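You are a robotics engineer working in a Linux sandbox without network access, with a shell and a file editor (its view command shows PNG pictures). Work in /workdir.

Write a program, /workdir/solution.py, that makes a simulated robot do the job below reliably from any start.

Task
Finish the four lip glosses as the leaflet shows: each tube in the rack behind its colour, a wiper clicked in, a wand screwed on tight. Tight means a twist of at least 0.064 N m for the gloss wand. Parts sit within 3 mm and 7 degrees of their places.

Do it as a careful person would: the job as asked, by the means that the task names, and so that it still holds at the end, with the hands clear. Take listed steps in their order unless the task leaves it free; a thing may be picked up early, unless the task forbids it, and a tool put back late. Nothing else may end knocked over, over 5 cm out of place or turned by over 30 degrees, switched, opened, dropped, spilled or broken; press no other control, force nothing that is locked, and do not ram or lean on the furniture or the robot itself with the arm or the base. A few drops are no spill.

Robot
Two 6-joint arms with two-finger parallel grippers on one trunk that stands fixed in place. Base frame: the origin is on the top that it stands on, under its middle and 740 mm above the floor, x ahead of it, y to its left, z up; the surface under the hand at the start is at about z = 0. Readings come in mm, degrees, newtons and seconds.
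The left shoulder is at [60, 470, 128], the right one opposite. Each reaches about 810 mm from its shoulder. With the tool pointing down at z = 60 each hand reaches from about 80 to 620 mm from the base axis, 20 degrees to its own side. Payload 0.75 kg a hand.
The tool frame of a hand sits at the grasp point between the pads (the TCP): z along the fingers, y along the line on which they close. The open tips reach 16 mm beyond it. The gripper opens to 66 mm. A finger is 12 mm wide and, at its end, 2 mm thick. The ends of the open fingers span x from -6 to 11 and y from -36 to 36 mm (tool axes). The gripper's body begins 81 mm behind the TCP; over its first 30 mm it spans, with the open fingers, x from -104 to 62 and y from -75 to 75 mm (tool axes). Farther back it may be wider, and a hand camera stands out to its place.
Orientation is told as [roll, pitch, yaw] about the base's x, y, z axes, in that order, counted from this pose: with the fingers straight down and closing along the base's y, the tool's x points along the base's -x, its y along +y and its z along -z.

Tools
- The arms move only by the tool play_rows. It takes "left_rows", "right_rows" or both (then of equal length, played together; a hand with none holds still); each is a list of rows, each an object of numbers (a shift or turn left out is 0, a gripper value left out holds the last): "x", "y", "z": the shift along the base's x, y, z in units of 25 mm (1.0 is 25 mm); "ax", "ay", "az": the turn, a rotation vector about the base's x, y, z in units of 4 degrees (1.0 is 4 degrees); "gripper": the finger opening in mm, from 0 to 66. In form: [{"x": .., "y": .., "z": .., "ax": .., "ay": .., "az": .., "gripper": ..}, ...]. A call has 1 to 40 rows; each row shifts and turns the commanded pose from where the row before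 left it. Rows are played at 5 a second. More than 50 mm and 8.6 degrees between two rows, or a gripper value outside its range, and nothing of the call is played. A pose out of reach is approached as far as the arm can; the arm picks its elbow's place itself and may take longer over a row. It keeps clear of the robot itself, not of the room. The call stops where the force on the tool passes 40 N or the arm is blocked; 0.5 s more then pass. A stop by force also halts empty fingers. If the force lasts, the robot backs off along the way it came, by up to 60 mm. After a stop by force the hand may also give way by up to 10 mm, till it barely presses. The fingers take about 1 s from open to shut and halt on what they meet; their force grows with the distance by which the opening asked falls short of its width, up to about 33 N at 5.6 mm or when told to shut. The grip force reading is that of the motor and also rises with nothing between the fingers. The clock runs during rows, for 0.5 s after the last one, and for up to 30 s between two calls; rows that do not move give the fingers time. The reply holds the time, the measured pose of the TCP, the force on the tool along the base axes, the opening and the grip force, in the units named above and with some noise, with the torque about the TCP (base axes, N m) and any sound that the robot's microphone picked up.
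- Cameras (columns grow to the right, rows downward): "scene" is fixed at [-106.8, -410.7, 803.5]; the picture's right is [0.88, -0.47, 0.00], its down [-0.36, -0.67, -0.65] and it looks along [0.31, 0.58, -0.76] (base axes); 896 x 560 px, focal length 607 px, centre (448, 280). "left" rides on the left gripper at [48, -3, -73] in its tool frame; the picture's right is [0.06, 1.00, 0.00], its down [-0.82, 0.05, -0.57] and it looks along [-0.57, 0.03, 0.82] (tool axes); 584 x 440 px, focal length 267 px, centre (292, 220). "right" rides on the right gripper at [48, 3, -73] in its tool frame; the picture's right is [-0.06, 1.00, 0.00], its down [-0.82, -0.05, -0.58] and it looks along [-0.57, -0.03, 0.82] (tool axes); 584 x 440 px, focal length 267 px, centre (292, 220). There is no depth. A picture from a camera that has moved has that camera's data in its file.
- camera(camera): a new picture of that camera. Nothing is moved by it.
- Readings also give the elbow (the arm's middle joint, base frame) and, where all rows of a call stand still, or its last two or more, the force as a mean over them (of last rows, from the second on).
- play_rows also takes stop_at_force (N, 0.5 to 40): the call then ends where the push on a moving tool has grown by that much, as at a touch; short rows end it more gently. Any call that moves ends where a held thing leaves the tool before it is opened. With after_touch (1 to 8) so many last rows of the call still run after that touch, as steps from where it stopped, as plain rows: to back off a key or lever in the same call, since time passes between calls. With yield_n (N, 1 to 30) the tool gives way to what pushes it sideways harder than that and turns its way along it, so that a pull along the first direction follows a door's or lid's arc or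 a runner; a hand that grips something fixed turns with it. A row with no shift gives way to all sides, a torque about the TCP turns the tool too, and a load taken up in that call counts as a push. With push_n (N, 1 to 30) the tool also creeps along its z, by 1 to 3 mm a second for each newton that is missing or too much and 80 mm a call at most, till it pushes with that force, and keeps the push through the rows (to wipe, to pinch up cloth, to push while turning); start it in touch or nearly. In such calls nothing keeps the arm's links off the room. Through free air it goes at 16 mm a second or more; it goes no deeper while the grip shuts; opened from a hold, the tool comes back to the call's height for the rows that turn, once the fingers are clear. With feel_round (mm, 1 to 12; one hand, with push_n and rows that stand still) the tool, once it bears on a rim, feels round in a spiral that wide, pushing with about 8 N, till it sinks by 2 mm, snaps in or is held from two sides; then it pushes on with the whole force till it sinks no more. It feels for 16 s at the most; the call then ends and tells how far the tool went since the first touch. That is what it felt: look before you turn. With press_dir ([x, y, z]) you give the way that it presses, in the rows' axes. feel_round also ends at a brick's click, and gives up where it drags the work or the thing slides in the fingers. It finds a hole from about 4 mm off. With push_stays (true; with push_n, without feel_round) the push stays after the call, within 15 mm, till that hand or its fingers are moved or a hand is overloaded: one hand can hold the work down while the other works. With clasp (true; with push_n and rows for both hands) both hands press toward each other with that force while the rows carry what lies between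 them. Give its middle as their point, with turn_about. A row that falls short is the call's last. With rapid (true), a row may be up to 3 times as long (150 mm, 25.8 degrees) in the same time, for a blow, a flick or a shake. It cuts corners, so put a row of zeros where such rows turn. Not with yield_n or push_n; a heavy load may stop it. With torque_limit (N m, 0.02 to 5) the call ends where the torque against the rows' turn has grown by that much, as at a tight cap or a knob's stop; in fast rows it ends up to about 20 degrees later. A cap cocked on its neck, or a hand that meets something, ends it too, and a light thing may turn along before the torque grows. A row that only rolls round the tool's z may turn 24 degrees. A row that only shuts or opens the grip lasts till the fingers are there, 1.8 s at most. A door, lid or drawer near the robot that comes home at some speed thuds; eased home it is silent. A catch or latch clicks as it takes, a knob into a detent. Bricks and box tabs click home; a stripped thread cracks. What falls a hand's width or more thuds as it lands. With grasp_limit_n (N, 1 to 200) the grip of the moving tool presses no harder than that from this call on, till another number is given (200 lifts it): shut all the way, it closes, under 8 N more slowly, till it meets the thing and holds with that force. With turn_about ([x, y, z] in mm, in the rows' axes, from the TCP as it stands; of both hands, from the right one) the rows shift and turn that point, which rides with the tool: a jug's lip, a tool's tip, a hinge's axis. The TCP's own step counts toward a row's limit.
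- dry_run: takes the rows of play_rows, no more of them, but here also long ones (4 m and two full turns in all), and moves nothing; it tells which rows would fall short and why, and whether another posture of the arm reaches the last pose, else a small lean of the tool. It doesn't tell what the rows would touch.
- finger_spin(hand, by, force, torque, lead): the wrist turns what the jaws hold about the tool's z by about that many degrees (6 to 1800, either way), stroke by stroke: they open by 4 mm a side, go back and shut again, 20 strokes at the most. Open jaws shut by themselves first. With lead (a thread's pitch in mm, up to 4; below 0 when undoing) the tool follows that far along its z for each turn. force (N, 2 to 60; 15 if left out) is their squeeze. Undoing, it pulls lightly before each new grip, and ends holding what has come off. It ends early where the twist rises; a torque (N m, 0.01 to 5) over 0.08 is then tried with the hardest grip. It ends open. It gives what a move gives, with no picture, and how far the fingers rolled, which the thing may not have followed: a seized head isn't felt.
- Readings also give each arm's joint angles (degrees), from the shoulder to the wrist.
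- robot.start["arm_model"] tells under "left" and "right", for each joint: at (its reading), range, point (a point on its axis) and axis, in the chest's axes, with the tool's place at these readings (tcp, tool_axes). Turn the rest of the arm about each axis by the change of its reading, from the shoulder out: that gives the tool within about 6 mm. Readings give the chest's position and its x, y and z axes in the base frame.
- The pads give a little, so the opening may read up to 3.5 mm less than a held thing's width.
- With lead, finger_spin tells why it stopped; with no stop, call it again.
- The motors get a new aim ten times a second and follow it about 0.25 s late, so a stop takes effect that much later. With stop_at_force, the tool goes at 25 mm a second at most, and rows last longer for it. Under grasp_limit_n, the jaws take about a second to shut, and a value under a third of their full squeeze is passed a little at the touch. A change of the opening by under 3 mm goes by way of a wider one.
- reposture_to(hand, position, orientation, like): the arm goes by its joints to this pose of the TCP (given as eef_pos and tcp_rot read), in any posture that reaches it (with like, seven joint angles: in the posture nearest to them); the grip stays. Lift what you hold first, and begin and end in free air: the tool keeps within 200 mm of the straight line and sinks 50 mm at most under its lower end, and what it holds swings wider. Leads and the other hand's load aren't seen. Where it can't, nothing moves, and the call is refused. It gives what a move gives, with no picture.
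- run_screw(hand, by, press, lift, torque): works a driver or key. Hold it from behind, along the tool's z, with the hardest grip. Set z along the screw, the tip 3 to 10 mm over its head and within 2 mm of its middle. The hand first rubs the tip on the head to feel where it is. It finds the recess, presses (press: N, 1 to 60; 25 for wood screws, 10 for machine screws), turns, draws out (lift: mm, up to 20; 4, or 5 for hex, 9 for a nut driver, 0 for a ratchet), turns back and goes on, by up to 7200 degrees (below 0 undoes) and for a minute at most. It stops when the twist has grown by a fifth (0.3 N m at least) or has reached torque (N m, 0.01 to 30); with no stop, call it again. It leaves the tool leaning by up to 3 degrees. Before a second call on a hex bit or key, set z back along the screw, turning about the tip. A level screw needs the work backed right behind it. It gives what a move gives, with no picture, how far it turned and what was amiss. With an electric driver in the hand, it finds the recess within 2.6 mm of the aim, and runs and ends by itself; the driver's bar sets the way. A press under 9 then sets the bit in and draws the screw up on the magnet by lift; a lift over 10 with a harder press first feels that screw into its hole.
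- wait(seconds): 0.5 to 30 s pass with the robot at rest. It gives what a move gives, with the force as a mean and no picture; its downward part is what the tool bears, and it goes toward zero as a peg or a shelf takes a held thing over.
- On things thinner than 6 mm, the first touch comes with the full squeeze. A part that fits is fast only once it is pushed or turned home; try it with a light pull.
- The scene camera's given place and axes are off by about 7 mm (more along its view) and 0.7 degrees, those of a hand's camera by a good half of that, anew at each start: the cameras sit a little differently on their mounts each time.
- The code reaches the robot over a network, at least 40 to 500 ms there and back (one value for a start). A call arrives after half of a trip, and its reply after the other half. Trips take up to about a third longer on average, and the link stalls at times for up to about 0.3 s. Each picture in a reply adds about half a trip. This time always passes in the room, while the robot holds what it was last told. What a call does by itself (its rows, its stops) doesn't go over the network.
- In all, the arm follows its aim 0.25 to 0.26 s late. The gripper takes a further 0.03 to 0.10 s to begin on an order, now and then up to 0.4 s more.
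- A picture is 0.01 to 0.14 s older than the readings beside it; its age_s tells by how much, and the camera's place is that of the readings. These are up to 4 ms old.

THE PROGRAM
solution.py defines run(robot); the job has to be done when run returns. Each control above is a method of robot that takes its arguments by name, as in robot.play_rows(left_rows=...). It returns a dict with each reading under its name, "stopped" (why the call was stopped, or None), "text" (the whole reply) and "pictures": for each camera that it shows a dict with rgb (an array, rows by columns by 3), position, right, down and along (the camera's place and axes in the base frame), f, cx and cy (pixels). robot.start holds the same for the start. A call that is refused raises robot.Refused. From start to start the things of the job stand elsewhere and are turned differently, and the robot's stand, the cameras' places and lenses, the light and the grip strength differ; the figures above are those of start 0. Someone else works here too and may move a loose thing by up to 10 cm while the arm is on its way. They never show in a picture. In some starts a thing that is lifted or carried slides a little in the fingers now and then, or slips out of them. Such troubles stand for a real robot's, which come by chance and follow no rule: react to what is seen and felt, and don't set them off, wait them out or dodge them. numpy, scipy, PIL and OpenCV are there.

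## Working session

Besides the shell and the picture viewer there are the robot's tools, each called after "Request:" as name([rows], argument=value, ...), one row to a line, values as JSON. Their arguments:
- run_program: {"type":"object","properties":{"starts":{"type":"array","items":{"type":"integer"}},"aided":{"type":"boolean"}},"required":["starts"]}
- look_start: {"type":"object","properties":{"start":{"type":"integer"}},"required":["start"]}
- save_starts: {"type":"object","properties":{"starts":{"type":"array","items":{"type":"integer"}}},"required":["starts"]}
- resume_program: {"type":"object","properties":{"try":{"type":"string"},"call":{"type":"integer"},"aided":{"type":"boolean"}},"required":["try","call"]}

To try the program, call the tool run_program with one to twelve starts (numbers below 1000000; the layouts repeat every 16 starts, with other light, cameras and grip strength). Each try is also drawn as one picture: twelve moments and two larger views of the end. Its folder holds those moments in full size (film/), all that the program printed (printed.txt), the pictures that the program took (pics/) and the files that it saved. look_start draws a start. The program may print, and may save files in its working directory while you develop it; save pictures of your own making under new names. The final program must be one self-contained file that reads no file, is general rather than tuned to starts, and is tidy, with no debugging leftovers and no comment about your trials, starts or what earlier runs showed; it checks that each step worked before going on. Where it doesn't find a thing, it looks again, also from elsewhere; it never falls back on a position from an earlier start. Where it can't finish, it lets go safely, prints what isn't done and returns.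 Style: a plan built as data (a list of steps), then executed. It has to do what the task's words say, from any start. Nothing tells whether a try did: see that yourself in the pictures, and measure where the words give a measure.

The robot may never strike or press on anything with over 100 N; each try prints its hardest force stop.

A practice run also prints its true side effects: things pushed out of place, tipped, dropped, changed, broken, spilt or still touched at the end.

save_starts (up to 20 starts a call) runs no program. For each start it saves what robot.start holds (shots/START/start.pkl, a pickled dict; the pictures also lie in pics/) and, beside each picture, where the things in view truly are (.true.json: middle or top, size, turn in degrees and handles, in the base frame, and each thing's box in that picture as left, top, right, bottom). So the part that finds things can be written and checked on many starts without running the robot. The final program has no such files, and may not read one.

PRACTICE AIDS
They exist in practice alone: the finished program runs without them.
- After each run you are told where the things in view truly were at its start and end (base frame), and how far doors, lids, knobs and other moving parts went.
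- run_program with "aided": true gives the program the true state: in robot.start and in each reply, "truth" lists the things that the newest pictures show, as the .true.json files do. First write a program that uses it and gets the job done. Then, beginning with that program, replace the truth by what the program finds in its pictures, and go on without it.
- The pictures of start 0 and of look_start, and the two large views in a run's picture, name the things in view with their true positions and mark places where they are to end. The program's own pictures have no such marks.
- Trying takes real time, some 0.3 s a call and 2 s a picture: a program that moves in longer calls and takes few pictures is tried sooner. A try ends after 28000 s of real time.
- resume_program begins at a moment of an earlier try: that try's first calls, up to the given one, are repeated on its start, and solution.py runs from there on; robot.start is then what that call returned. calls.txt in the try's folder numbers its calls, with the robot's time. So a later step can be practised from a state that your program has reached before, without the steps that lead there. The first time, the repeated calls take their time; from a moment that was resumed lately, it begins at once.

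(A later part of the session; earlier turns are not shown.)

```bash
cd /workdir; cat src/30_view.py src/45_things.py
```

```text
# ---------------------------------------------------------------- pictures

MAT = np.array([116, 130, 116], np.float32)      # pictures are balanced to give the mat this colour


def light(rgb):
    return rgb[..., 1]


def dark(rgb):
    return -rgb[..., 1]


def green(rgb):
    return rgb[..., 1] - (rgb[..., 0] + rgb[..., 2]) / 2


def not_green(rgb):
    return -green(rgb)


def copper(rgb):
    return rgb[..., 0] - rgb[..., 2] + np.maximum(rgb[..., 1] - 200, 0)


def vivid(rgb):
    return np.maximum(rgb[..., 0], rgb[..., 2]) - rgb[..., 1]


def any_colour(rgb):
    """Every change of colour counts as an edge."""
    return rgb


def share(channel, rgb):
    """A colour channel as a share of the brightness, so that shade does not change it."""
    return channel(rgb) / (rgb.max(-1) + 15)


def finger(width, side, back):
    """Corners of a finger in tool axes, from its tip to `back` mm behind it."""
    tip = np.array([[8.3, -0.17, 16.07], [-1.38, -0.17, 16.07], [8.3, 1.91, 16.07], [-1.38, 1.91, 16.07]])
    taper = np.array([[0.202, 0.1, -1], [-0.359, 0.1, -1], [0.202, 0.434, -1], [-0.359, 0.434, -1]])
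    return (np.vstack([tip, tip + back * taper]) + [0, width / 2, 0]) * [1, side, 1]


class View:
    """A picture of a hand's camera, with the joint readings at which it was taken."""

    def __init__(self, arm, q, picture):
        self.arm, self.q, self.width = arm, q, arm.width
        self.focal, self.middle = picture["f"], np.array([picture["cx"], picture["cy"]]) - 0.5
        rgb = picture["rgb"].astype(np.float32)
        few = rgb[::4, ::4].reshape(-1, 3)
        mat = few[(share(green, few) > 0.035) & (light(few) > 60)]
        if len(mat) > 500:
            arm.mat_colours.append(np.median(mat, 0))
        glare = np.clip((rgb.min(-1, keepdims=True) - 215) / 40, 0, 1)
        self.rgb = rgb * (MAT / np.median(arm.mat_colours or [MAT], 0)).astype(np.float32) * (1 - glare) + 255 * glare
        self.errors = None
        self.aim()

    def aim(self):
        """Bring the camera's pose, and what the fingers hide, up to date with the calibration."""
        if self.errors is self.arm.errors:
            return
        self.errors, self.tool = self.arm.errors, self.arm.pose(self.q)
        self.camera = self.tool @ self.arm.mount()
        self.hidden = np.zeros(self.rgb.shape[:2], np.uint8)
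        for side in (1, -1):
            knuckle = box((-45, 19), side * (self.width / 2 + np.array([8, 90])), (-30, -45))
            for solid in (finger(self.width, side, 66), knuckle):
                self.hidden |= self.silhouette(self.tool.outer(solid))
        self.hidden = cv2.dilate(self.hidden, np.ones((7, 7)))

    def pixels(self, points):
        seen = self.camera.inner(points)
        return seen[..., :2] / np.maximum(seen[..., 2:], 5) * self.focal + self.middle

    def rays(self, pixels):
        slopes = (np.asarray(pixels, float) - self.middle) / self.focal
        return unit(np.concatenate([slopes, np.ones_like(slopes[..., :1])], -1) @ self.camera.axes.T)

    def hit(self, pixels, z):
        """Where the rays through these pixels meet the level z."""
        rays = self.rays(pixels)
        return self.camera.place + rays * (z - self.camera.place[2]) / np.minimum(rays[..., 2:], -0.05)

    def sample(self, pixels, image=None):
        image = self.rgb if image is None else image
        grid = np.reshape(pixels, (-1, np.shape(pixels)[-2], 2)).astype(np.float32)
        values = cv2.remap(image, grid, None, cv2.INTER_LINEAR, borderMode=cv2.BORDER_REPLICATE)
        return values.reshape(np.shape(pixels)[:-1] + image.shape[2:])

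    def shows(self, pixels, margin=3, fingers=True):
        inside = np.all((pixels > margin) & (pixels < np.array(self.rgb.shape[1::-1]) - 1 - margin), -1)
        return inside & (self.sample(pixels, self.hidden) == 0) if fingers else inside

    def silhouette(self, points):
        hull = cv2.convexHull(np.clip(self.pixels(points) * 16, -1e5, 1e5).round().astype(np.int32))
        return cv2.fillConvexPoly(np.zeros(self.rgb.shape[:2], np.uint8), hull, 1, shift=4)

    def outline(self, points):
        """Points round the outline of a convex solid, and the outward directions there in the picture."""
        pixels = self.pixels(points)
        first = cv2.convexHull(pixels.astype(np.float32), returnPoints=False)[:, 0]
        second = np.roll(first, -1)
        sides = pixels[second] - pixels[first]
        ends = np.r_[0, np.cumsum(norm(sides))]
        marks = np.linspace(0, ends[-1], int(np.clip(ends[-1] / 2.5, 16, 120)), endpoint=False)
        side, part = np.divmod(np.interp(marks, ends, np.arange(len(ends))), 1)
        side = side.astype(int) % len(first)
        along = points[first][side] + part[:, None] * (points[second] - points[first])[side]
        return along, unit(sides[side]) @ [[0, -1], [1, 0]]

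    def edges(self, pixels, normals, channel, reach):
        """Seek, along each normal, the step by which the channel falls outward. Gives offsets and sizes."""
        offsets = np.arange(-reach - 1.5, reach + 1.6, 0.5)
        lines = pixels[:, None] + normals[:, None] * offsets[:, None]
        beside = (normals @ [[0, 0.8], [-0.8, 0]])[:, None]
        profile = channel(self.sample(lines - beside) + self.sample(lines) + self.sample(lines + beside)) / 3
        fall = profile[:, :-2] - profile[:, 2:]
        fall = cv2.GaussianBlur(fall, (5, 1), 1.0)
        if fall.ndim == 3:
            fall = norm(fall) / 2
        before, here, after = fall[:, :-2], fall[:, 1:-1], fall[:, 2:]
        peaks = here * (here >= before) * (here >= after) * np.exp(-(offsets[2:-2] / (1.2 * reach)) ** 2)
        best = np.arange(len(pixels)), peaks.argmax(1)
        bend = np.minimum(before - 2 * here + after, -1e-6)[best]
        offset = offsets[2:-2][best[1]] + 0.25 * np.clip((before - after)[best] / bend, -2, 2)
        return offset, np.where(peaks[best] > 0, here[best], 0)

    def trace(self, shape, pose, reach, screens=None, fingers=True):
        """Match a shape's outlines with edges: its points, their edges' pixels, normals and strengths, a count."""
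        pieces = []
        for solid, channel in shape:
            thick = np.ptp(solid[:, 2]) > 0
            if thick or unit(self.camera.place - pose.place) @ pose.axis > 0.2:
                points, normals = self.outline(pose.outer(solid))
                pieces.append((points, self.pixels(points), normals, channel, thick))
        found, count = [np.zeros((0, 8))], 0
        for points, pixels, normals, channel, thick in pieces:
            shown = self.shows(pixels, fingers=fingers)
            if screens:
                shown &= ~screens.hide(self.camera.place, points)
            for _, rim, outward, _, covers in pieces:
                if thick and covers and rim is not pixels:
                    shown &= ((pixels[:, None] - rim) * outward).sum(-1).max(1) > 1
            offset, size = self.edges(pixels, normals, channel, reach)
            good = shown & (size > 1.5)
            found.append(np.c_[pose.inner(points), pixels + normals * offset[:, None], normals, size][good])
            count += shown.sum()
        found = np.vstack(found)
        return found[:, :3], found[:, 3:5], found[:, 5:7], np.minimum(found[:, 7] / 7, 1), count


def fit(views, shape, guess, spread, reaches=(6, 4, 2.5, 2), screens=None, fingers=True):
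    """Fit a shape's pose to pictures. `spread` tells how far it may shift and turn in its own axes.

    Gives the pose and the share of the outline that lies on edges.
    """
    spread, change, pose = np.array(spread, float), np.zeros(6), guess
    for reach in reaches:
        traces = [view.trace(shape, pose, reach, screens, fingers) for view in views]
        strengths = np.concatenate([trace[3] for trace in traces])
        for _ in range(3):
            misses, slopes = [], []
            for view, (points, pixels, normals, _, _) in zip(views, traces):
                seen = view.camera.inner(pose.outer(points))
                across = (normals * seen[:, :2]).sum(1) / seen[:, 2]
                push = np.c_[normals, -across] * view.focal / seen[:, 2:] @ view.camera.axes.T @ guess.axes
                lever = points @ pose.axes.T @ guess.axes
                slopes.append(np.c_[push, np.radians(np.cross(lever, push))] * spread)
                misses.append(((pixels - view.middle) * normals).sum(1) - across * view.focal)
            misses, slopes = np.concatenate(misses), np.vstack(slopes)
            weighted = slopes.T * strengths / (1 + (misses * 3 / reach) ** 2)
            change += np.linalg.solve(weighted @ slopes + np.eye(6), weighted @ misses - change)
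            pose = guess @ Pose((change * spread)[:3], turn((change * spread)[3:]))
    return pose, strengths @ np.exp(-misses ** 2 / 1.5) / max(sum(trace[4] for trace in traces), 12)
# ---------------------------------------------------------------- the things of the job

COLOURS = {"pink": (1, 0.6, 0.8), "orange": (1, 0.58, 0.32), "red": (1, 0.24, 0.3), "purple": (0.8, 0.38, 1)}
TUBE_HUES = {"pink": -19, "orange": 12, "red": -1, "purple": -77}
WORK_RADIUS = 580.0
RACK_TOP = 27.0
RACK_BODY = (-103.7, 103.7), (-30.75, 30.75), (0, RACK_TOP)
DOTS = box((-78, -26, 26, 78), (-18.2,), (RACK_TOP,))
DOT = ring(7.8, 0)
POCKETS = DOTS + [0, 27, 0]
NESTS, PEGS, HOLES = (box((-81, -27, 27, 81), (y,), (z,)) for y, z in ((45, 64), (-55, 27), (-20, 91)))
TRAY_FLOOR = block((-120, 120), (-120, 120), (0, 5))
TRAY_SHAPE = [(box((-120, 120), (-120, 120), (0, 7)), not_green)]


class Kind:
    """What a kind of thing looks like and what room it takes. A part's origin is the middle of its top."""

    def __init__(self, name, shape, blocks, **facts):
        self.name, self.shape, self.blocks = name, shape, blocks
        self.__dict__.update(facts)


class Thing:
    def __init__(self, kind, pose, colour=None):
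        self.kind, self.pose, self.colour = kind, pose, colour
        self.stray = False      # not simply in a slot of its tray
        self.fast = False       # clicked in or screwed tight

    def blocks(self):
        return placed(self.kind.blocks, self.pose)

    def heart(self):
        return self.pose.outer([0, 0, -self.kind.heart])

    def tip(self):
        return self.pose.outer([0, 0, -self.kind.length])

    def landmarks(self):
        """Points that a good picture of a part shows."""
        return self.pose.outer(ring(self.kind.width / 3, *np.linspace(0, -0.5 * self.kind.length, 3))[::8])

    def balls(self):
        """Balls (x, y, z, radius) that stand for a part's bulk."""
        balls = []
        for middle, half, _ in self.blocks():
            radius = min(half)
            sides = [np.linspace(-spare, spare, int(2 * spare / max(radius, 3)) + 2) for spare in half - radius]
            points = np.unique(box(*sides), axis=0)
            points = points[norm(points[:, :2]) < half[0] - radius + 0.5]
            balls.append(np.c_[middle.outer(points), np.full(len(points), radius)])
        return np.vstack(balls)


RACK = Kind("rack", [(solid, any_colour) for solid in [*DOTS[:, None] + DOT, box(*RACK_BODY)]], [block(*RACK_BODY)])
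TUBE_TRAY = Kind("tube tray", TRAY_SHAPE,
                 [TRAY_FLOOR, block((-104, 104), (28, 62), (0, 11.7)), block((-100, 100), (-62, -48), (0, 14.7))]
                 + [rod(2.5, (14, 22), x, y) for x, y, _ in PEGS])
WAND_TRAY = Kind("wand tray", TRAY_SHAPE,
                 [TRAY_FLOOR, block((-108, 108), (-37, -3), (50, 55))]
                 + [block((x - 2, x + 2), (-37, -3), (0, 50)) for x in (-106, 106)])
LEAFLET = Kind("leaflet", [], placed([block((-5, 60), (-215, 215), (0, 295))], Pose([0, 0, 0], turn([0, 24, 0]))))

# heart: depth of the piece that stands out in pictures; core: points that show its colour;
# sure: share of its outline that a true match shows; lying: its tilt and its top's height when on its side;
# depths: where the pads can take it; pad: which point of them does; squeeze: in N; spins: the grasps round its axis;
# top: its height in the rack; entry: the depths by which it is let into its seat; capture: how far off it goes in.
TUBE = Kind("tube",
            [(ring(8, 0), light), (ring(5.35, 0), dark), (box((-8.3, 8.3), (-8.3, 8.3), (-17.5, -55)), vivid)],
            [block((-11, 11), (-11, 11), (-59, -12)), rod(8, (-12, 0))],
            length=59, width=22, heart=36, core=ring(3, -24, -32, -40, -48)[::8], sure=0.4, lying=(90, 11),
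            depths=(23, 40), pad=(3, 0, 11), squeeze=200, spins=range(0, 360, 90),
            top=64, entry=(4, 11, 18, 23), capture=1.4)
WIPER = Kind("wiper",
             [(ring(7.47, 0, -3), any_colour), (np.vstack([ring(5.65, -3, -9.5), ring(4.3, -12)]), any_colour),
              (ring(5.5, 0), dark)],
             [rod(7.4, (-3, 0)), rod(5, (-12, -3))],
             length=12, width=14.8, heart=2, core=ring(3, -2, -5, -8)[::4], sure=0.55, lying=(76, 8),
             depths=(1.5, 7), pad=(3.5, 0, 13.2), squeeze=18, spins=range(0, 360, 15),
             top=68.5, entry=(3, 5.5, 8), capture=1.7)
WAND = Kind("wand",
            [(ring(11.3, -1.3, -36), any_colour), (ring(1.8, -37, -78), any_colour)],
            [rod(11.3, (-36, 0)), rod(2, (-78, -36))],
            length=78, width=22.6, heart=18, core=ring(3, -6, -14, -22, -30)[::8], sure=0.55, lying=(90, 11.3),
            depths=(19, 30), pad=(3, 0, 11), squeeze=200, spins=range(0, 360, 15),
            top=96, entry=(5, 14, 30, 44, 51), capture=2.6)
SLOTS = {TUBE: (TUBE_TRAY, NESTS), WIPER: (TUBE_TRAY, PEGS), WAND: (WAND_TRAY, HOLES)}
```

```bash
cd /workdir; cat src/40_calibration.py src/50_find.py
```

```text
# ---------------------------------------------------------------- calibration

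class Calibration:
    """Learns each arm's joint offsets and camera mount from what the cameras see of things at rest.

    A sighting ties points of a body to pixels. A body keeps one placement (x, y, turn) for as long
    as nothing touches it and the sightings agree; the fingertips are points of the tool itself.
    """

    def __init__(self, arms):
        self.arms = arms
        self.postures = {arm: [] for arm in arms}
        self.rows = {arm: np.zeros((0, 10)) for arm in arms}
        self.placements = np.zeros((0, 3))
        self.resting = {}
        self.cost = 0.0

    def record(self, view, placement, points, pixels, normals, sigma):
        self.postures[view.arm].append(view.q)
        labels = np.tile([len(self.postures[view.arm]) - 1, placement, view.focal / sigma], (len(points), 1))
        rows = np.c_[labels, points, (pixels - view.middle) / view.focal, normals]
        self.rows[view.arm] = np.vstack([self.rows[view.arm], rows])

    def see_fingers(self, views):
        """Sight the fingers' straight edges in the mean of some pictures: they tell how the camera sits."""
        view = copy.copy(views[-1])
        view.rgb = np.mean([each.rgb for each in views], 0)
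        shape = [(finger(view.width, side, 22), dark) for side in (1, -1)]
        points, normals = map(np.vstack, zip(*(view.outline(view.tool.outer(solid)) for solid, _ in shape)))
        shifts = box(*[np.arange(-14, 14.1, 1.5)] * 2, np.arange(-18, 18.1, 3)) @ view.tool.axes.T
        pixels = view.pixels(points + shifts[:, None])
        inside, outside = (np.minimum(light(view.sample(pixels + step * normals)), 90) for step in (-3, 3))
        guess = view.tool.shifted(shifts[(outside - inside).sum(1).argmax()])
        pose, score = fit([view], shape, guess, [6, 6, 6, 0.4, 0.4, 0.4], (6, 4, 3, 2), fingers=False)
        points, pixels, normals, _, _ = view.trace(shape, pose, 2, fingers=False)
        good = (points[:, 2] > -5) & (norm(view.pixels(pose.outer(points)) - pixels) < 0.8)
        if score < 0.55:
            raise Trouble(f"the {view.arm.name} camera does not show its fingers clearly")
        self.record(view, -1, points[good], pixels[good], normals[good], 0.6)
        self.solve()

    def see(self, view, body, pose, points, pixels, sigma=0.3):
        """Sight points of a body. It gets a new placement unless they agree with the one it has."""
        points, pixels = np.repeat(points, 2, 0), np.repeat(pixels, 2, 0)
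        normals = np.tile(np.eye(2), (len(points) // 2, 1))
        before = [arm.errors for arm in self.arms], self.placements, self.rows[view.arm], self.cost
        if body in self.resting:
            self.record(view, self.resting[body], points, pixels, normals, sigma)
            if self.solve() < before[3] + 20 + 2.5 * len(points):
                return self.pose_of(body)
            errors, self.placements, self.rows[view.arm], _ = before
            for arm, old in zip(self.arms, errors):
                arm.errors = old
        self.record(view, self.place(body, pose), points, pixels, normals, sigma)
        self.solve()
        return self.pose_of(body)

    def see_outline(self, views, thing, screens):
        """Sight a thing's outline in all pictures that show it well."""
        placement = self.place(thing.kind, thing.pose)
        for view in views:
            view.aim()
            pose, score = fit([view], thing.kind.shape, thing.pose, [4, 4, 3, 0.7, 0.7, 1], (8, 5, 3, 2), screens)
            points, pixels, normals, _, count = view.trace(thing.kind.shape, pose, 2, screens)
            good = np.flatnonzero(norm(view.pixels(pose.outer(points)) - pixels) < 1)[::2]
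            if score > 0.6 and count > 30 and norm(view.camera.place - pose.place) < 520:
                self.record(view, placement, points[good], pixels[good], normals[good], 1.0)
        self.solve()

    def place(self, body, pose):
        self.resting[body] = len(self.placements)
        self.placements = np.vstack([self.placements, [*pose.place[:2], heading(pose.axes[:, 0])]])
        return self.resting[body]

    def pose_of(self, body):
        x, y, angle = self.placements[self.resting[body]]
        return Pose([x, y, 0], about_z(angle))

    def touched(self):
        self.resting = {}

    def misses(self, arm, errors, placements):
        rows = self.rows[arm]
        posture, placement = rows[:, :2].astype(int).T
        weight, points, slopes, normals = rows[:, 2], rows[:, 3:6], rows[:, 6:8], rows[:, 8:]
        x, y, angle = np.vstack([placements, np.zeros(3)])[placement].T
        flat = (points[:, 0] + 1j * points[:, 1]) * np.exp(1j * np.radians(angle))
        place, axes = arm.tool_at(np.array(self.postures[arm]), errors)
        outer = np.c_[flat.real + x, flat.imag + y, points[:, 2]] - place[posture]
        seen = arm.mount(errors).inner(np.where(placement[:, None] < 0, points, (outer[:, None] @ axes[posture])[:, 0]))
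        return ((seen[:, :2] / seen[:, 2:] - slopes) * normals).sum(1) * weight

    def solve(self):
        """Gauss-Newton over both arms' errors and all placements. Gives the cost that is left."""
        count = len(SPREAD)
        first = count * len(self.arms)
        for _ in range(10):
            prior = np.r_[np.tile(SPREAD, len(self.arms)) ** -2.0, np.full(self.placements.size, 1e-6)]
            offsets = np.r_[np.concatenate([arm.errors for arm in self.arms]), np.zeros(self.placements.size)]
            matrix, pull, self.cost = np.diag(prior), -prior * offsets, prior @ offsets ** 2
            for i, arm in enumerate(self.arms):
                if not len(self.rows[arm]):
                    continue
                misses = self.misses(arm, arm.errors, self.placements)
                slopes = np.zeros((len(misses), len(prior)))
                for j, step in enumerate(np.eye(count) * 1e-3):
                    slopes[:, i * count + j] = (self.misses(arm, arm.errors + step, self.placements) - misses) * 1e3
                placement = self.rows[arm][:, 1].astype(int)
                resting = np.flatnonzero(placement >= 0)
                for j, step in enumerate(np.eye(3) * 1e-3):
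                    slope = (self.misses(arm, arm.errors, self.placements + step) - misses) * 1e3
                    slopes[resting, first + 3 * placement[resting] + j] = slope[resting]
                softness = np.sqrt(1 + misses ** 2 / 4)
                matrix, pull = matrix + slopes.T / softness @ slopes, pull - slopes.T / softness @ misses
                self.cost += 8 * (softness - 1).sum()
            step = np.linalg.solve(matrix, pull)
            for i, arm in enumerate(self.arms):
                arm.errors = arm.errors + step[i * count:(i + 1) * count]
            self.placements = self.placements + step[first:].reshape(-1, 3)
            if step @ pull < 0.05:
                break
        return self.cost
# ---------------------------------------------------------------- finding things

CELL = 4.0
GRID = box(np.arange(20, 620, CELL), np.arange(-600, 600, CELL), (0,)).reshape(150, 300, 3)


def dot_colour(view, middle):
    """The name of the colour that a picture shows round a point, or None."""
    rgb = np.median(view.sample(view.pixels(middle + DOT / 2)), 0)
    gaps = norm(np.array(list(COLOURS.values())) - rgb / (rgb.max() + 1e-6))
    return list(COLOURS)[gaps.argmin()] if gaps.min() < 0.3 else None


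def find_dots(view):
    """The coloured dots that a picture shows on the level of the rack's top: colour and pixel of each."""
    mask = share(vivid, cv2.GaussianBlur(view.rgb, (0, 0), 0.8)) > 0.22
    dots = []
    for contour in cv2.findContours(mask.astype(np.uint8), cv2.RETR_LIST, cv2.CHAIN_APPROX_NONE)[0]:
        pixels = contour[:, 0].astype(float)
        points = view.hit(pixels, RACK_TOP)
        radii = norm(points - points.mean(0))
        if len(pixels) < 14 or not 5.5 < radii.mean() < 11 or radii.std() > 0.16 * radii.mean():
            continue
        if norm(points.mean(0)) > WORK_RADIUS or view.shows(pixels, 1).mean() < 0.85:
            continue
        pose, score = fit([view], [(DOT, any_colour)], Pose(points.mean(0)), [2, 2, 15, 0, 0, 0], (3, 2))
        if score > 0.55 and dot_colour(view, pose.place):
            dots.append((dot_colour(view, pose.place), view.pixels(pose.place)))
    return dots


def lay_flat(model, points):
    """The pose on the table that takes the model's points to these, and the worst gap that is left."""
    a, b = ((each - each.mean(0))[:, :2] @ [1, 1j] for each in (model, points))
    axes = about_z(np.degrees(np.angle(np.vdot(a, b))))
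    pose = Pose(at_height(points.mean(0) - axes @ model.mean(0), 0), axes)
    return pose, norm(pose.outer(model) - points).max()


def find_rack(view, order=None):
    """The rack's pose, its colours in order, and the dots that it was found by. None if it is not seen.

    Until the order is known, all four dots must show, and the pockets' side is told by the rack's body.
    """
    dots = find_dots(view)
    for count in (4, 3, 2) if order else (4,):
        best = None
        for chosen in itertools.combinations(dots, count):
            names, pixels = [name for name, _ in chosen], np.array([pixel for _, pixel in chosen])
            if len(set(names)) < count:
                continue
            points = view.hit(pixels, RACK_TOP)
            along = np.argsort(norm(points - points[norm(points - points[0]).argmax()]))
            for colours in [order] if order else [[names[i] for i in way] for way in (along, along[::-1])]:
                model = DOTS[[colours.index(name) for name in names]]
                pose, gap = lay_flat(model, points)
                body = view.pixels(pose.outer(box(np.linspace(-100, 100, 21), (-28, 0, 26), (RACK_TOP,))))
                bare = share(green, view.sample(body))[view.shows(body)] > 0.05
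                if gap < 3 + 0.07 * np.ptp(model[:, 0]) and len(bare) and bare.mean() < 0.4:
                    if best is None or bare.mean() + gap / 50 < best[0]:
                        best = bare.mean() + gap / 50, pose, colours, model, pixels
        if best:
            return best[1:]
    return None


def marks(view, kind):
    """How much each pixel looks like a thing of this kind."""
    rgb = view.rgb
    if kind is WIPER:
        rims = cv2.morphologyEx(rgb.min(-1), cv2.MORPH_TOPHAT, np.ones((9, 9)))
        return np.clip((rims - 20) / 20, 0, 2.5)
    if kind is TUBE:
        return np.clip(share(vivid, rgb) * 12 - 2, 0, 1)
    if kind is WAND:
        return np.clip(share(copper, rgb) * 12 - 1.6, 0, 1)
    if kind is LEAFLET:
        return 1.0 * (light(rgb) > 115) * (np.abs(share(green, rgb)) < 0.045) - (share(green, rgb) > 0.06)
    return np.clip(share(not_green, rgb) / 0.06, -1, 1)


def level_maps(views, kind, levels, known=(), ground=None):
    """How much each cell of the grid looks like a thing of this kind, at each level, by all pictures.

    What the known blocks cover in a picture is left out, and so is all that lies off the ground's cells.
    """
    total, count = 0.0, 0.7
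    for view in views:
        free = np.pad(1 - view.hidden[7:-7, 7:-7], 7).astype(np.float32)
        for middle, half, _ in known:
            free *= 1 - view.silhouette(middle.outer(box(*np.outer(half + 1.5, [-1, 1]))))
        if ground is not None:
            pixels = np.indices(free.shape[::-1]).T
            free *= view.sample((view.hit(pixels, 0) - GRID[0, 0])[..., 1::-1] / CELL, ground)
        image = cv2.GaussianBlur(np.dstack([marks(view, kind).astype(np.float32) * free, free]), (0, 0), 3)
        steep = unit(GRID - view.camera.place)[..., 2] < -0.5
        seen = view.sample(np.array([view.pixels(GRID + [0, 0, z]) for z in levels]), image)
        total, count = total + steep * seen[..., 0], count + steep * seen[..., 1]
    return total / count


def find_patch(evidence, half, headings):
    """The pose of the rectangle whose rim best parts the evidence from its lack, and how well it does."""
    around = box(*[np.arange(-60, 61) * CELL] * 2, (0,)).reshape(121, 121, 3)
    best = (None, -np.inf)
    for angle in headings:
        beyond = (np.abs(around @ about_z(angle))[..., :2] - half).max(-1)
        kernel = np.clip(-beyond / CELL, -1, 1) * (np.abs(beyond) < 24)
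        agreement = cv2.filter2D(evidence, -1, kernel / np.abs(kernel).sum(), borderType=cv2.BORDER_CONSTANT)
        if agreement.max() > best[1]:
            best = Pose(GRID.reshape(-1, 3)[agreement.argmax()], about_z(angle)), agreement.max()
    return best


def find_leaflet(views):
    """The leaflet's pose: the middle of its foot, with x pointing the way that it leans."""
    pose, score = find_patch(level_maps(views, LEAFLET, [2])[0], (40, 210), np.arange(-30, 31, 1.5))
    if score < 0.3:
        raise Trouble("the leaflet is not in the pictures")
    return pose @ Pose([-40, 0, 0])


def find_trays(views):
    """The poses of the two trays, but for quarter turns."""
    evidence, poses = level_maps(views, TUBE_TRAY, [5])[0], []
    for _ in range(2):
        pose, score = find_patch(evidence, (120, 120), range(0, 90, 3))
        if score < 0.45:
            raise Trouble("a tray is not in the pictures")
        evidence[np.abs(pose.inner(GRID)).max(-1) < 120] = -0.5
        poses.append(fit(best_views(views, pose.place), TRAY_SHAPE, pose, [6, 6, 0, 0, 0, 3], (8, 5, 3))[0])
    return poses


def find_bare_spots(views):
    """Points round which the mat is bare."""
    evidence = cv2.blur(level_maps(views, TUBE_TRAY, [0])[0], (21, 21))
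    return GRID[::10, ::10][evidence[::10, ::10] < -0.5]


def best_views(views, point, count=5):
    """The pictures that show a point largest."""
    showing = [view for view in views if view.shows(view.pixels(point + ring(8, 0)), 5).mean() > 0.8]
    return sorted(showing, key=lambda view: norm(view.camera.place - point))[:count]


def blobs(views, kind, known):
    """Points over the mat or a tray at which many pictures show something like this kind of part."""
    ground = cv2.medianBlur((np.abs(level_maps(views, TUBE_TRAY, [3])[0]) > 0.5).astype(np.uint8), 3)
    ground = cv2.morphologyEx(ground, cv2.MORPH_CLOSE, np.ones((21, 21)))
    levels = np.arange(8, 98, 6) if kind is not WIPER else np.r_[7:38:5, 57:73:5]
    votes = level_maps(views, kind, levels, known, ground) * ground
    points = GRID + np.multiply.outer(levels, UP)[:, None, None]
    points, votes = points[votes > 0.2], votes[votes > 0.2]
    free = (Solids(known).distance(points) > 1) & (norm(points) < WORK_RADIUS)
    points, votes, found = points[free], votes[free], []
    while len(points) and len(found) < 6:
        gaps = norm(points - points[votes.argmax()])
        found.append(np.average(points[gaps < 16], 0, np.maximum(votes[gaps < 16] - 0.8 * votes.max(), 0)))
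        points, votes = points[gaps > 24], votes[gaps > 24]
    return found


def inner_colours(views, part):
    return np.vstack([view.sample(view.pixels(part.pose.outer(part.kind.core))) for view in views])


def tint_agrees(views, part):
    """How well the colours within a part's outline suit its kind, from 0 to 1."""
    rgb = inner_colours(views, part)
    if part.kind is WIPER:
        suits = np.abs(share(green, rgb)) < 0.045
    else:
        suits = (share(vivid if part.kind is TUBE else copper, rgb) > 0.14) | (rgb.min(-1) > 190)
    return min(1, 1.6 * suits.mean())


def tube_hue(views, tube):
    rgb = inner_colours(views, tube)
    r, g, b = np.median(rgb[share(vivid, rgb) >= np.percentile(share(vivid, rgb), 60)], 0)
    return np.degrees(np.arctan2(0.87 * (g - b), r - (g + b) / 2))


def near_guesses(pose, slack):
    return [pose.shifted(shift) for shift in box(*[(-slack, 0, slack)] * 2, (0,))]


def match(views, kind, guesses, spread, screens, reaches=(8, 5, 3, 2)):
    """Fit a part from each of some guesses. Gives the best, and how well its edges agree."""
    if not views:
        return Thing(kind, guesses[0]), 0.0
    pose, score = max((fit(views, kind.shape, guess, spread, reaches, screens) for guess in guesses), key=by_score)
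    return Thing(kind, pose), score


def recognise(views, kind, guess, spread, screens, reaches):
    """Fit a part that may not be there at all: its colour has to agree as well."""
    part, score = match(views, kind, [guess], spread, screens, reaches)
    return part, score and score * tint_agrees(views, part)


def match_slot(views, kind, pose, screens):
    return recognise(best_views(views, pose.place), kind, pose, [2.5, 2.5, 1, 0, 0, 0], screens, (6, 4, 2))


def lying_axes(kind):
    return [about_z(angle) @ turn([0, kind.lying[0], 0]) for angle in range(0, 360, 30)]


def match_stray(views, kind, heart, screens):
    """Fit a part of which only the place is known, standing or lying any way, as long as something bears it."""
    views = best_views(views, heart)
    attitudes = lying_axes(kind) + [about_z(angle) for angle in ((0, 30, 60) if kind is TUBE else (0,))]
    spread = [4, 4, 4, 12, 12, 12 if kind is TUBE else 0]

    def attempt(guess, count, reaches):
        part, score = recognise(views[:count], kind, guess, spread, screens, reaches)
        balls = part.balls()
        gaps = screens.distance(balls[:, :3]) - balls[:, 3]
        floating, sunk = gaps.min() - 3, -gaps[balls[:, 3] == balls[0, 3]].min() - 2.5
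        score /= 1 + (max(floating, 0) / 8) ** 2 + (max(sunk, 0) / 5) ** 2
        return part, score * (0.85 if part.pose.axis[2] < -0.5 else 1)

    rough = [attempt(Pose(heart + kind.heart * axes[:, 2], axes), 4, (7, 4)) for axes in attitudes + [FINGERS_DOWN]]
    fine = max((attempt(part.pose, 5, (5, 3, 2)) for part, _ in sorted(rough, key=by_score)[-5:]), key=by_score)[0]
    slides = [fine.pose @ Pose(UP * kind.length * step) for step in (-0.18, -0.09, 0, 0.09, 0.18)]
    return max((attempt(slid, 5, (5, 3, 2)) for slid in slides), key=by_score)
```

```bash
cd /workdir; cat src/60_room.py src/70_bench.py
```

```text
# ---------------------------------------------------------------- room for the hands

CLEAR = 112.0      # between jobs, a hand and its load stay above this height
TABLE = block((-400, 1200), (-900, 900), (-100, 0))
TRUNK = [rod(28, (0, 600)), rod(55, (0, 50))]
TRUNK += [rod(radius, (0, top), 60, y) for radius, top in ((110, 25), (65, 110)) for y in (-470, 470)]
HAND_BODY = [((-45, 20), (-72, 72), (-78, -50)), ((-100, 58), (-71, 71), (-136, -85)),
             ((30, 68), (-20, 20), (-96, -66))]


def hand_balls(width, load=None):
    """Balls (x, y, z, radius) in the tool's axes that cover the hand and its load."""
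    balls = [load.balls()] if load else []
    for back, side in itertools.product((0, 4, 8, 13, 19, 26, 34, 43, 54, 66), (1, -1)):
        corners = finger(width, side, back)[4:]
        points = np.vstack([corners, (corners[0::2] + corners[1::2]) / 2])
        balls.append(np.c_[points, np.full(6, 0.3 + 0.04 * back)])
    for spans in HAND_BODY:
        points = box(*(np.linspace(low, high, int((high - low) / 26) + 2) for low, high in spans))
        points = points[np.any((points == np.min(spans, 1)) | (points == np.max(spans, 1)), 1)]
        balls.append(np.c_[points, np.full(len(points), 8)])
    return np.vstack(balls)


def clearance(arm, q, balls, solids):
    """How far the hand and the forearm stay from the solids, for each of a stack of postures."""
    place, axes = arm.tool_at(q, arm.errors)
    points = place[..., None, :] + balls[:, :3] @ np.swapaxes(axes, -1, -2)
    elbow, _, wrist, flange = np.moveaxis(arm.chain.forward(q)[2][..., 2:, :], -2, 0)
    limb = np.stack([(wrist + flange) / 2] + [wrist + part * (elbow - wrist) for part in (0, 0.2, 0.4)], -2)
    gaps = np.minimum((solids.distance(points) - balls[:, 3]).min(-1), solids.distance(limb).min(-1) - 45)
    return np.nan_to_num(gaps, nan=-np.inf)


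def strain(arm, q):
    """How awkward each posture is: twisted, stretched or near a joint's end. Infinite if it is out of range."""
    margins = np.nan_to_num(np.minimum(q - arm.chain.limits[:, 0], arm.chain.limits[:, 1] - q)).clip(0)
    cost = np.abs(q[..., 3]) / 70 + np.abs(q[..., 5]) / 300 + 3 * np.exp(-margins / 7).sum(-1)
    return np.where(arm.chain.allows(q), cost + 8 * np.exp((STRETCHED - q[..., 2]) / 16), np.inf)


def raised(pose, balls, height=CLEAR):
    """The tool's pose straight above this one at which all of the balls clear the height."""
    return pose.shifted(UP * max(0, height - (pose.outer(balls[:, :3])[:, 2] - balls[:, 3]).min()))


def rise(arm, least=0.0, step=30.0):
    """Take a hand straight up until it and its load are clear, as far as the arm reaches."""
    goal = raised(arm.pose().shifted(UP * least), hand_balls(arm.width, arm.load))
    path = arm.line(arm.q, goal, step)
    path = path[path[:, 2] > STRETCHED - 2]
    if len(path) and goal.place[2] > arm.pose().place[2] + 8:
        arm.follow(path)


def way_across(arm, end, balls, solids):
    """A path to a posture that keeps the balls off the solids: the plain one, or else one that bends aside."""
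    middle = arm.pose((arm.q + end) / 2)
    inward = unit((arm.shoulder - middle.place) * [1, 1, 0])
    vias = [arm.joints_for(middle.shifted(UP * up + inward * back))
            for up, back in ((30, 0), (60, 30), (30, 80), (110, 80), (60, 160), (110, -40))]
    bent = [np.vstack([arm.sweep(arm.q, via), arm.sweep(via, end)]) for via in vias if arm.chain.allows(via)]
    rated = []
    for path in [arm.sweep(arm.q, end), *bent]:
        gaps = clearance(arm, path, balls, solids)
        rated.append((path, gaps.min() - min(14, gaps[0] - 2, gaps[-1] - 2)))
        if rated[-1][1] >= 0:
            break
    path, spare = max(rated, key=by_score)
    if spare < -8:
        raise Trouble(f"the {arm.name} hand has no free way to {arm.pose(end).place.round()}")
    return path


def glide(arm, goal, point, step):
    """Work a point of the tool toward its goal in straight steps, each of which makes up for the last."""
    for left in range(int(norm(arm.miss(goal, point)[:3]) / step), -1, -1):
        way = goal.place - arm.pose().place
        arm.go(goal.shifted(-UP * way[2] * left / (left + 1)), step / 2)
    arm.settle(goal, point)


def in_sight(arm, tools, points, width, solids):
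    """What share of the points the camera has in plain sight, from each of a stack of tool poses."""
    mount = arm.mount()
    local = (points - tools.place[:, None]) @ tools.axes
    seen, rays = mount.inner(local), local - mount.place
    shown = np.all(np.abs(seen[..., :2]) < seen[..., 2:] * [1.0, 0.75], -1)
    at_tips = mount.place + rays * (16 - mount.place[2]) / np.maximum(rays[..., 2:], 1)
    shown &= (at_tips[..., 0] > 11) | (np.abs(at_tips[..., 1]) < width / 2 - 2)
    if arm.load:
        shown &= ~Solids(arm.load.blocks()).hide(mount.place, local)
    eyes = tools.place + tools.axes @ mount.place
    return (shown & ~solids.hide(eyes[:, None], points + 0 * eyes[:, None])).mean(-1)


def poses_around(arm, point, height):
    """Tool poses on a level from which the camera looks at a point, from all sides."""
    poses = []
    for facing, lean in itertools.product(range(0, 360, 30), (-20, -5, 10, 25)):
        axes = hand_axes(facing, lean)
        eye, ray = axes @ arm.mount().place, axes @ turn([0, -12, 0]) @ UP
        poses.append(Pose(point + ray * (height + eye[2] - point[2]) / ray[2] - eye, axes))
    return poses


def poses_beside(pose, step):
    """Tool poses that are shifted by some steps from this one, on the level."""
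    across, steps = about_z(heading(pose.axes[:, 1])), np.arange(-3, 4) * step
    return [pose.shifted(across @ shift) for shift in box(steps, steps, (0,))]


def way_out(part, solids):
    """The shifts by which a part is drawn clear of what lies over it, before it is lifted."""
    balls, ways = part.balls(), []
    for draw in (0, 15, 30, 45, 60) if abs(part.pose.axis[2]) < 0.85 else (0,):
        shifts = [0 * UP, 4 * UP, 4 * UP + draw * unit(part.pose.axis * [1, 1, 0])] if draw else [0 * UP]
        path = np.vstack([np.linspace(a, b, 25) for a, b in zip(shifts, shifts[1:] + [shifts[-1] + 75 * UP])])
        gaps = (solids.distance(balls[:, :3] + path[:, None]) - balls[:, 3]).min(-1)
        ways.append((shifts, min(gaps.min() - min(gaps[0], 0), 0) + 0.2 * min(gaps[-18:].min(), 6) - draw / 100))
    return max(ways, key=by_score)[0]


def hold_of(kind, lean, depth):
    """A part's pose in the tool's axes when the fingers take it at this lean to its axis, so far below its top."""
    axes = hand_axes(0, lean)
    return Pose(-depth * UP - axes @ kind.pad, axes).inverse()


def best_spin(arm, part, hold, shifts, opening, solids):
    """Of the ways to turn a grasp round a part's axis, the cost and the spin of the best.

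    The open hand must be free where it holds the part, along the shifts, and from there straight up.
    """
    tools = {spin: part.pose.spun(spin) @ hold.inverse() for spin in part.kind.spins}
    tools = {spin: tool for spin, tool in tools.items() if tool.axis[2] < -0.2}
    if not tools:
        return np.inf, None
    balls, carried = hand_balls(opening), hand_balls(opening, Thing(part.kind, hold))
    shifts = shifts + [shifts[-1] + UP * height for height in (8, 20, 40)]
    ways = [[*map(tool.shifted, shifts), raised(tool.shifted(shifts[-1]), carried)] for tool in tools.values()]
    q = arm.joints_for(stack(sum(ways, []))).reshape(len(ways), -1, 6)
    costs = strain(arm, q)
    costs = (costs[:, 0] + costs.max(1)) / 2 + np.where(np.ptp(q, axis=1).max(1) < 70, 0, np.inf)
    for i in np.flatnonzero(np.isfinite(costs)):
        gap = clearance(arm, q[i], balls, solids).min()
        costs[i] += 16 / (gap + 2) if gap > 0 else 8 + 8 * gap ** 2 - 4 * gap if gap > -2.5 else np.inf
    return costs.min(), list(tools)[costs.argmin()] if np.isfinite(costs.min()) else None
# ---------------------------------------------------------------- the bench

PARK = (240, 440, 280)
SURVEY = [(260, 370, -90), (340, 320, -90), (360, 170, 45), (300, 170, 90), (250, 60, 0), (280, 120, -90),
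          (260, 270, 0), (180, 270, -90)]      # the left hand's x, y and facing; the right one mirrors them


class Bench:
    """What stands where, as the hands' cameras have seen it, and how the hands get about."""

    def __init__(self, robot):
        self.arms = [Arm(robot, "left"), Arm(robot, "right")]
        self.calibration = Calibration(self.arms)
        self.parked = set()
        self.known = False      # whether what follows can be trusted
        self.order = None       # the colours of the rack's dots
        self.fixtures = {}      # by kind: rack, trays, leaflet
        self.loose = []         # parts that are still to be used
        self.mounted = {}       # by kind and colour: parts in the rack
        self.bare = None        # free spots of the mat
        self.presses = collections.Counter()      # by colour: how often its wiper was pressed home
        self.turned = collections.Counter()       # by colour: how far its wand has been screwed

    def parts(self):
        return [*self.loose, *self.mounted.values()]

    def blocks(self, *without):
        things = [*self.fixtures.values(), *self.parts()]
        return [each for thing in things if thing not in without for each in thing.blocks()]

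    def solids(self, *without):
        return Solids([TABLE, *TRUNK, *self.blocks(*without)])

    def slots(self, kind):
        tray, slots = SLOTS[kind]
        return [self.fixtures[tray].pose @ Pose(slot) for slot in slots]

    def seat(self, kind, colour):
        """A part as it will stand in the rack: a tube in its pocket, a wiper or a wand on that tube."""
        pocket = POCKETS[self.order.index(colour)]
        return Thing(kind, self.fixtures[RACK].pose @ Pose(at_height(pocket, kind.top)), colour)

    def column(self, colour):
        return [part for part in self.mounted.values() if part.colour == colour]

    def dots(self):
        return self.fixtures[RACK].pose.outer(DOTS)

    def rack_moved(self, before):
        return norm(self.dots() - before.outer(DOTS)).max() > 12

    def set_rack(self, pose):
        rack = self.fixtures.setdefault(RACK, Thing(RACK, pose))
        for part in self.mounted.values():
            part.pose = pose @ rack.pose.inverse() @ part.pose
        rack.pose = pose

    # ------------------------------------------------------------ getting about

    def travel(self, arm, goal, width=None):
        """Take a hand to the goal, with the other one parked."""
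        for other in self.arms:
            if other is not arm:
                self.park(other)
        self.parked.discard(arm)
        self.move(arm, goal, None if arm.load else width)

    def park(self, arm):
        if arm not in self.parked:
            self.move(arm, Pose(np.multiply(PARK, [1, arm.side, 1]), hand_axes(0)), OPEN)
            self.parked.add(arm)

    def move(self, arm, goal, width):
        """Go straight to a goal that is near and free to reach; else up, across and down."""
        balls, solids = hand_balls(max(arm.width, width or 0), arm.load), self.solids()
        path = arm.line(arm.q, goal, 20)
        short = len(path) < 12 and arm.chain.allows(path).all() and np.abs(path - arm.q).max() < 70
        if not short or clearance(arm, path, balls, solids).min() < 8:
            rise(arm)
            heights = np.linspace(raised(goal, balls).place[2] - goal.place[2], 0, 9)
            above = arm.joints_for(stack([goal.shifted(UP * height) for height in heights]))
            above = above[above[:, 2] > STRETCHED - 2]
            if not len(above):
                raise Trouble(f"the {arm.name} arm does not reach {goal.place.round()}")
            path = way_across(arm, above[0], balls, solids)
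            if heights[0] > 1:
                path = np.vstack([path, above[0], above[0], arm.line(above[0], goal, 20)])
        arm.follow(path, width)

    def vantage(self, arm, poses, points, width, bias, without=(), earlier=()):
        """Of these tool poses, the free one that shows the points best and is least like the earlier views."""
        tools = stack(poses)
        q = arm.joints_for(tools)
        costs = strain(arm, q) / 2 + bias + 8 * (1 - in_sight(arm, tools, points, width, self.solids(*without)))
        rays = unit(tools.place + tools.axes @ arm.mount().place - points.mean(0))
        for view in earlier:
            apart = norm(rays - unit(view.camera.place - points.mean(0)))
            costs += np.nan_to_num(4 * np.exp(-apart / 0.35) + 2 * np.exp(-np.abs(q[:, 5] - view.q[5]) / 50))
        balls, solids = hand_balls(width, arm.load), self.solids()
        order = np.argsort(costs)[:np.isfinite(costs).sum()]
        return next((poses[i] for i in order if clearance(arm, q[i], balls, solids) > 8), None)

    def look_round(self, arm, points, count, height=CLEAR + 22):
        """Pictures of some points from different sides."""
        views, poses = [], poses_around(arm, points.mean(0), height)
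        if LEAFLET not in self.fixtures:
            poses = [pose for pose in poses if pose.place[0] < 400]
        for _ in range(count if poses else 0):
            detour = np.nan_to_num(np.abs(arm.joints_for(stack(poses)) - arm.q).max(1)) / 200
            best = self.vantage(arm, poses, points, OPEN, detour, earlier=views)
            if best:
                self.travel(arm, best, OPEN)
                views.append(arm.look())
        return views

    def look_from_near(self, arm, pose, points, step, without=()):
        """A picture of some points, from the tool's pose or from as little beside it as shows them."""
        poses, width = poses_beside(pose, step), arm.width if arm.load else OPEN
        best = self.vantage(arm, poses, points, width, norm(stack(poses).place - pose.place) / 60, without)
        if not best:
            raise Trouble(f"the {arm.name} camera has no free view of {points.mean(0).round()}")
        self.travel(arm, best, width)
        return arm.look()

    # ------------------------------------------------------------ finding everything

    def survey(self, shift):
        """Look over the whole bench with both hands, and find all that the job still needs."""
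        self.calibration.touched()
        views = []
        for arm in self.arms:
            for x, y, facing in SURVEY:
                pose = Pose([x + shift, arm.side * (y + shift), 270], hand_axes(arm.side * facing, -25))
                self.travel(arm, pose, OPEN)
                views.append(arm.look())
            if not len(self.calibration.rows[arm]):
                self.calibration.see_fingers(views[-len(SURVEY):])
        self.survey_rack(views)
        self.survey_trays(views)
        self.fixtures[LEAFLET] = Thing(LEAFLET, find_leaflet(views))
        self.bare = find_bare_spots(views)
        doubted = [part for part in self.parts() if part.stray]
        self.loose, self.mounted = [], {key: part for key, part in self.mounted.items() if not part.stray}
        for kind in SLOTS:
            self.survey_slots(views, kind, doubted)
        for kind in (TUBE, WAND, WIPER):
            self.survey_strays(views, kind, doubted)
        self.name_colours(views)
        self.known = True

    def survey_rack(self, views):
        """Find the rack and calibrate by its dots. The first time, add pictures from close by for that."""
        for view in views:
            view.aim()
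        if not self.order:
            orders = [found[1] for found in map(find_rack, views) if found]
            if not orders:
                raise Trouble("no picture shows the rack with its four colours")
            self.order = max(orders, key=orders.count)
        if not sum(map(self.sight_rack, views)):
            raise Trouble("no picture shows the rack")
        for arm in self.arms[::-1] if LEAFLET not in self.fixtures else []:
            for view in self.look_round(arm, self.dots(), 4, height=190):
                self.sight_rack(view)
                views.append(view)

    def sight_rack(self, view):
        view.aim()
        found = find_rack(view, self.order)
        if found:
            self.set_rack(self.calibration.see(view, RACK, found[0], *found[2:]))
        return bool(found)

    def survey_trays(self, views):
        """Find the trays, tell which is which and how each is turned, and calibrate by their rims."""
        def likeness(tray, pose):
            if tray in self.fixtures:
                return -norm(self.fixtures[tray].pose.change_to(pose))
            return sum(match_slot(views, kind, pose @ Pose(slot), None)[1] ** 2
                       for kind, (holder, slots) in SLOTS.items() if holder is tray for slot in slots)

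        def best_turn(tray, pose):
            turns = [pose.spun(angle) for angle in range(0, 360, 90)]
            return max(((Thing(tray, each), likeness(tray, each)) for each in turns), key=by_score)

        for view in views:
            view.aim()
        pairs = [(best_turn(TUBE_TRAY, first), best_turn(WAND_TRAY, second))
                 for first, second in itertools.permutations(find_trays(views))]
        trays = [tray for tray, _ in max(pairs, key=lambda pair: sum(map(by_score, pair)))]
        for tray in trays:
            self.calibration.see_outline(views, tray, Solids(self.fixtures[RACK].blocks() + trays[1].blocks()[1:]))
        self.set_rack(self.calibration.pose_of(RACK))
        for tray in trays:
            self.fixtures[tray.kind] = Thing(tray.kind, self.calibration.pose_of(tray.kind))
        for view in views:
            view.aim()

    def lacks(self, part, others=()):
        """Whether the job still needs such a part, and none is known at its place."""
        known = self.parts()
        if sum(each.kind is part.kind for each in known) == len(COLOURS):
            return False
        return all(norm(part.heart() - each.heart()) > 0.8 * part.kind.width for each in [*known, *others])

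    def survey_slots(self, views, kind, doubted):
        found = [match_slot(views, kind, slot, self.solids()) for slot in self.slots(kind)]
        for part, score in sorted(found, key=by_score, reverse=True):
            if score > kind.sure - 0.1 and self.lacks(part, doubted):
                self.loose.append(part)

    def survey_strays(self, views, kind, doubted):
        """Find the parts that are not plainly in their slots: where they were last, off the rack, then on it."""
        for part in doubted:
            if part.kind is kind and self.lacks(part):
                views += self.examine(kind, part.heart())
        tried, trays = [], [self.fixtures[TUBE_TRAY], self.fixtures[WAND_TRAY]]
        for bearers in (trays, trays + [self.fixtures[RACK]]):
            if sum(part.kind is kind for part in self.parts()) < len(COLOURS):
                points = blobs(views, kind, self.blocks(*bearers) + trays[1].blocks()[1:])
                found = [match_stray(views, kind, point, self.solids()) for point in points]
                for part, score in sorted(found, key=by_score, reverse=True):
                    if score > 0.6 * kind.sure and self.lacks(part, tried):
                        tried.append(part)
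                        views += self.examine(kind, part.heart())

    def examine(self, kind, point):
        """Look from close by for a part that seems to be at this point, and enter it if so. Gives the pictures."""
        arm, solids = min(self.arms, key=lambda each: norm(point - each.shoulder)), self.solids()
        views = self.look_round(arm, point + ring(kind.width / 2, 0)[::8], 3)
        berths = self.slots(kind) + [self.seat(kind, colour).pose for colour in COLOURS]
        found = [match_slot(views, kind, berth, solids)
                 for berth in berths if norm(Thing(kind, berth).heart() - point) < 20]
        part, score = max([match_stray(views, kind, point, solids)] + [(each, 1.1 * s) for each, s in found],
                          key=by_score)
        rival = match_stray(views, WAND, part.heart(), solids)[1] if kind is TUBE else 0
        if score > max(kind.sure, rival) and self.lacks(part):
            part.stray = True
            self.loose.append(part)
        return views

    def name_colours(self, views):
        tubes = [part for part in self.loose if part.kind is TUBE]
        hues = [tube_hue(best_views(views, tube.heart()), tube) for tube in tubes]
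        wanted = [colour for colour in COLOURS if (TUBE, colour) not in self.mounted]
        best = min(itertools.permutations(wanted, len(tubes)),
                   key=lambda colours: sum(wrap(hue - TUBE_HUES[colour]) ** 2 for hue, colour in zip(hues, colours)))
        for tube, colour in zip(tubes, best):
            tube.colour = colour
```

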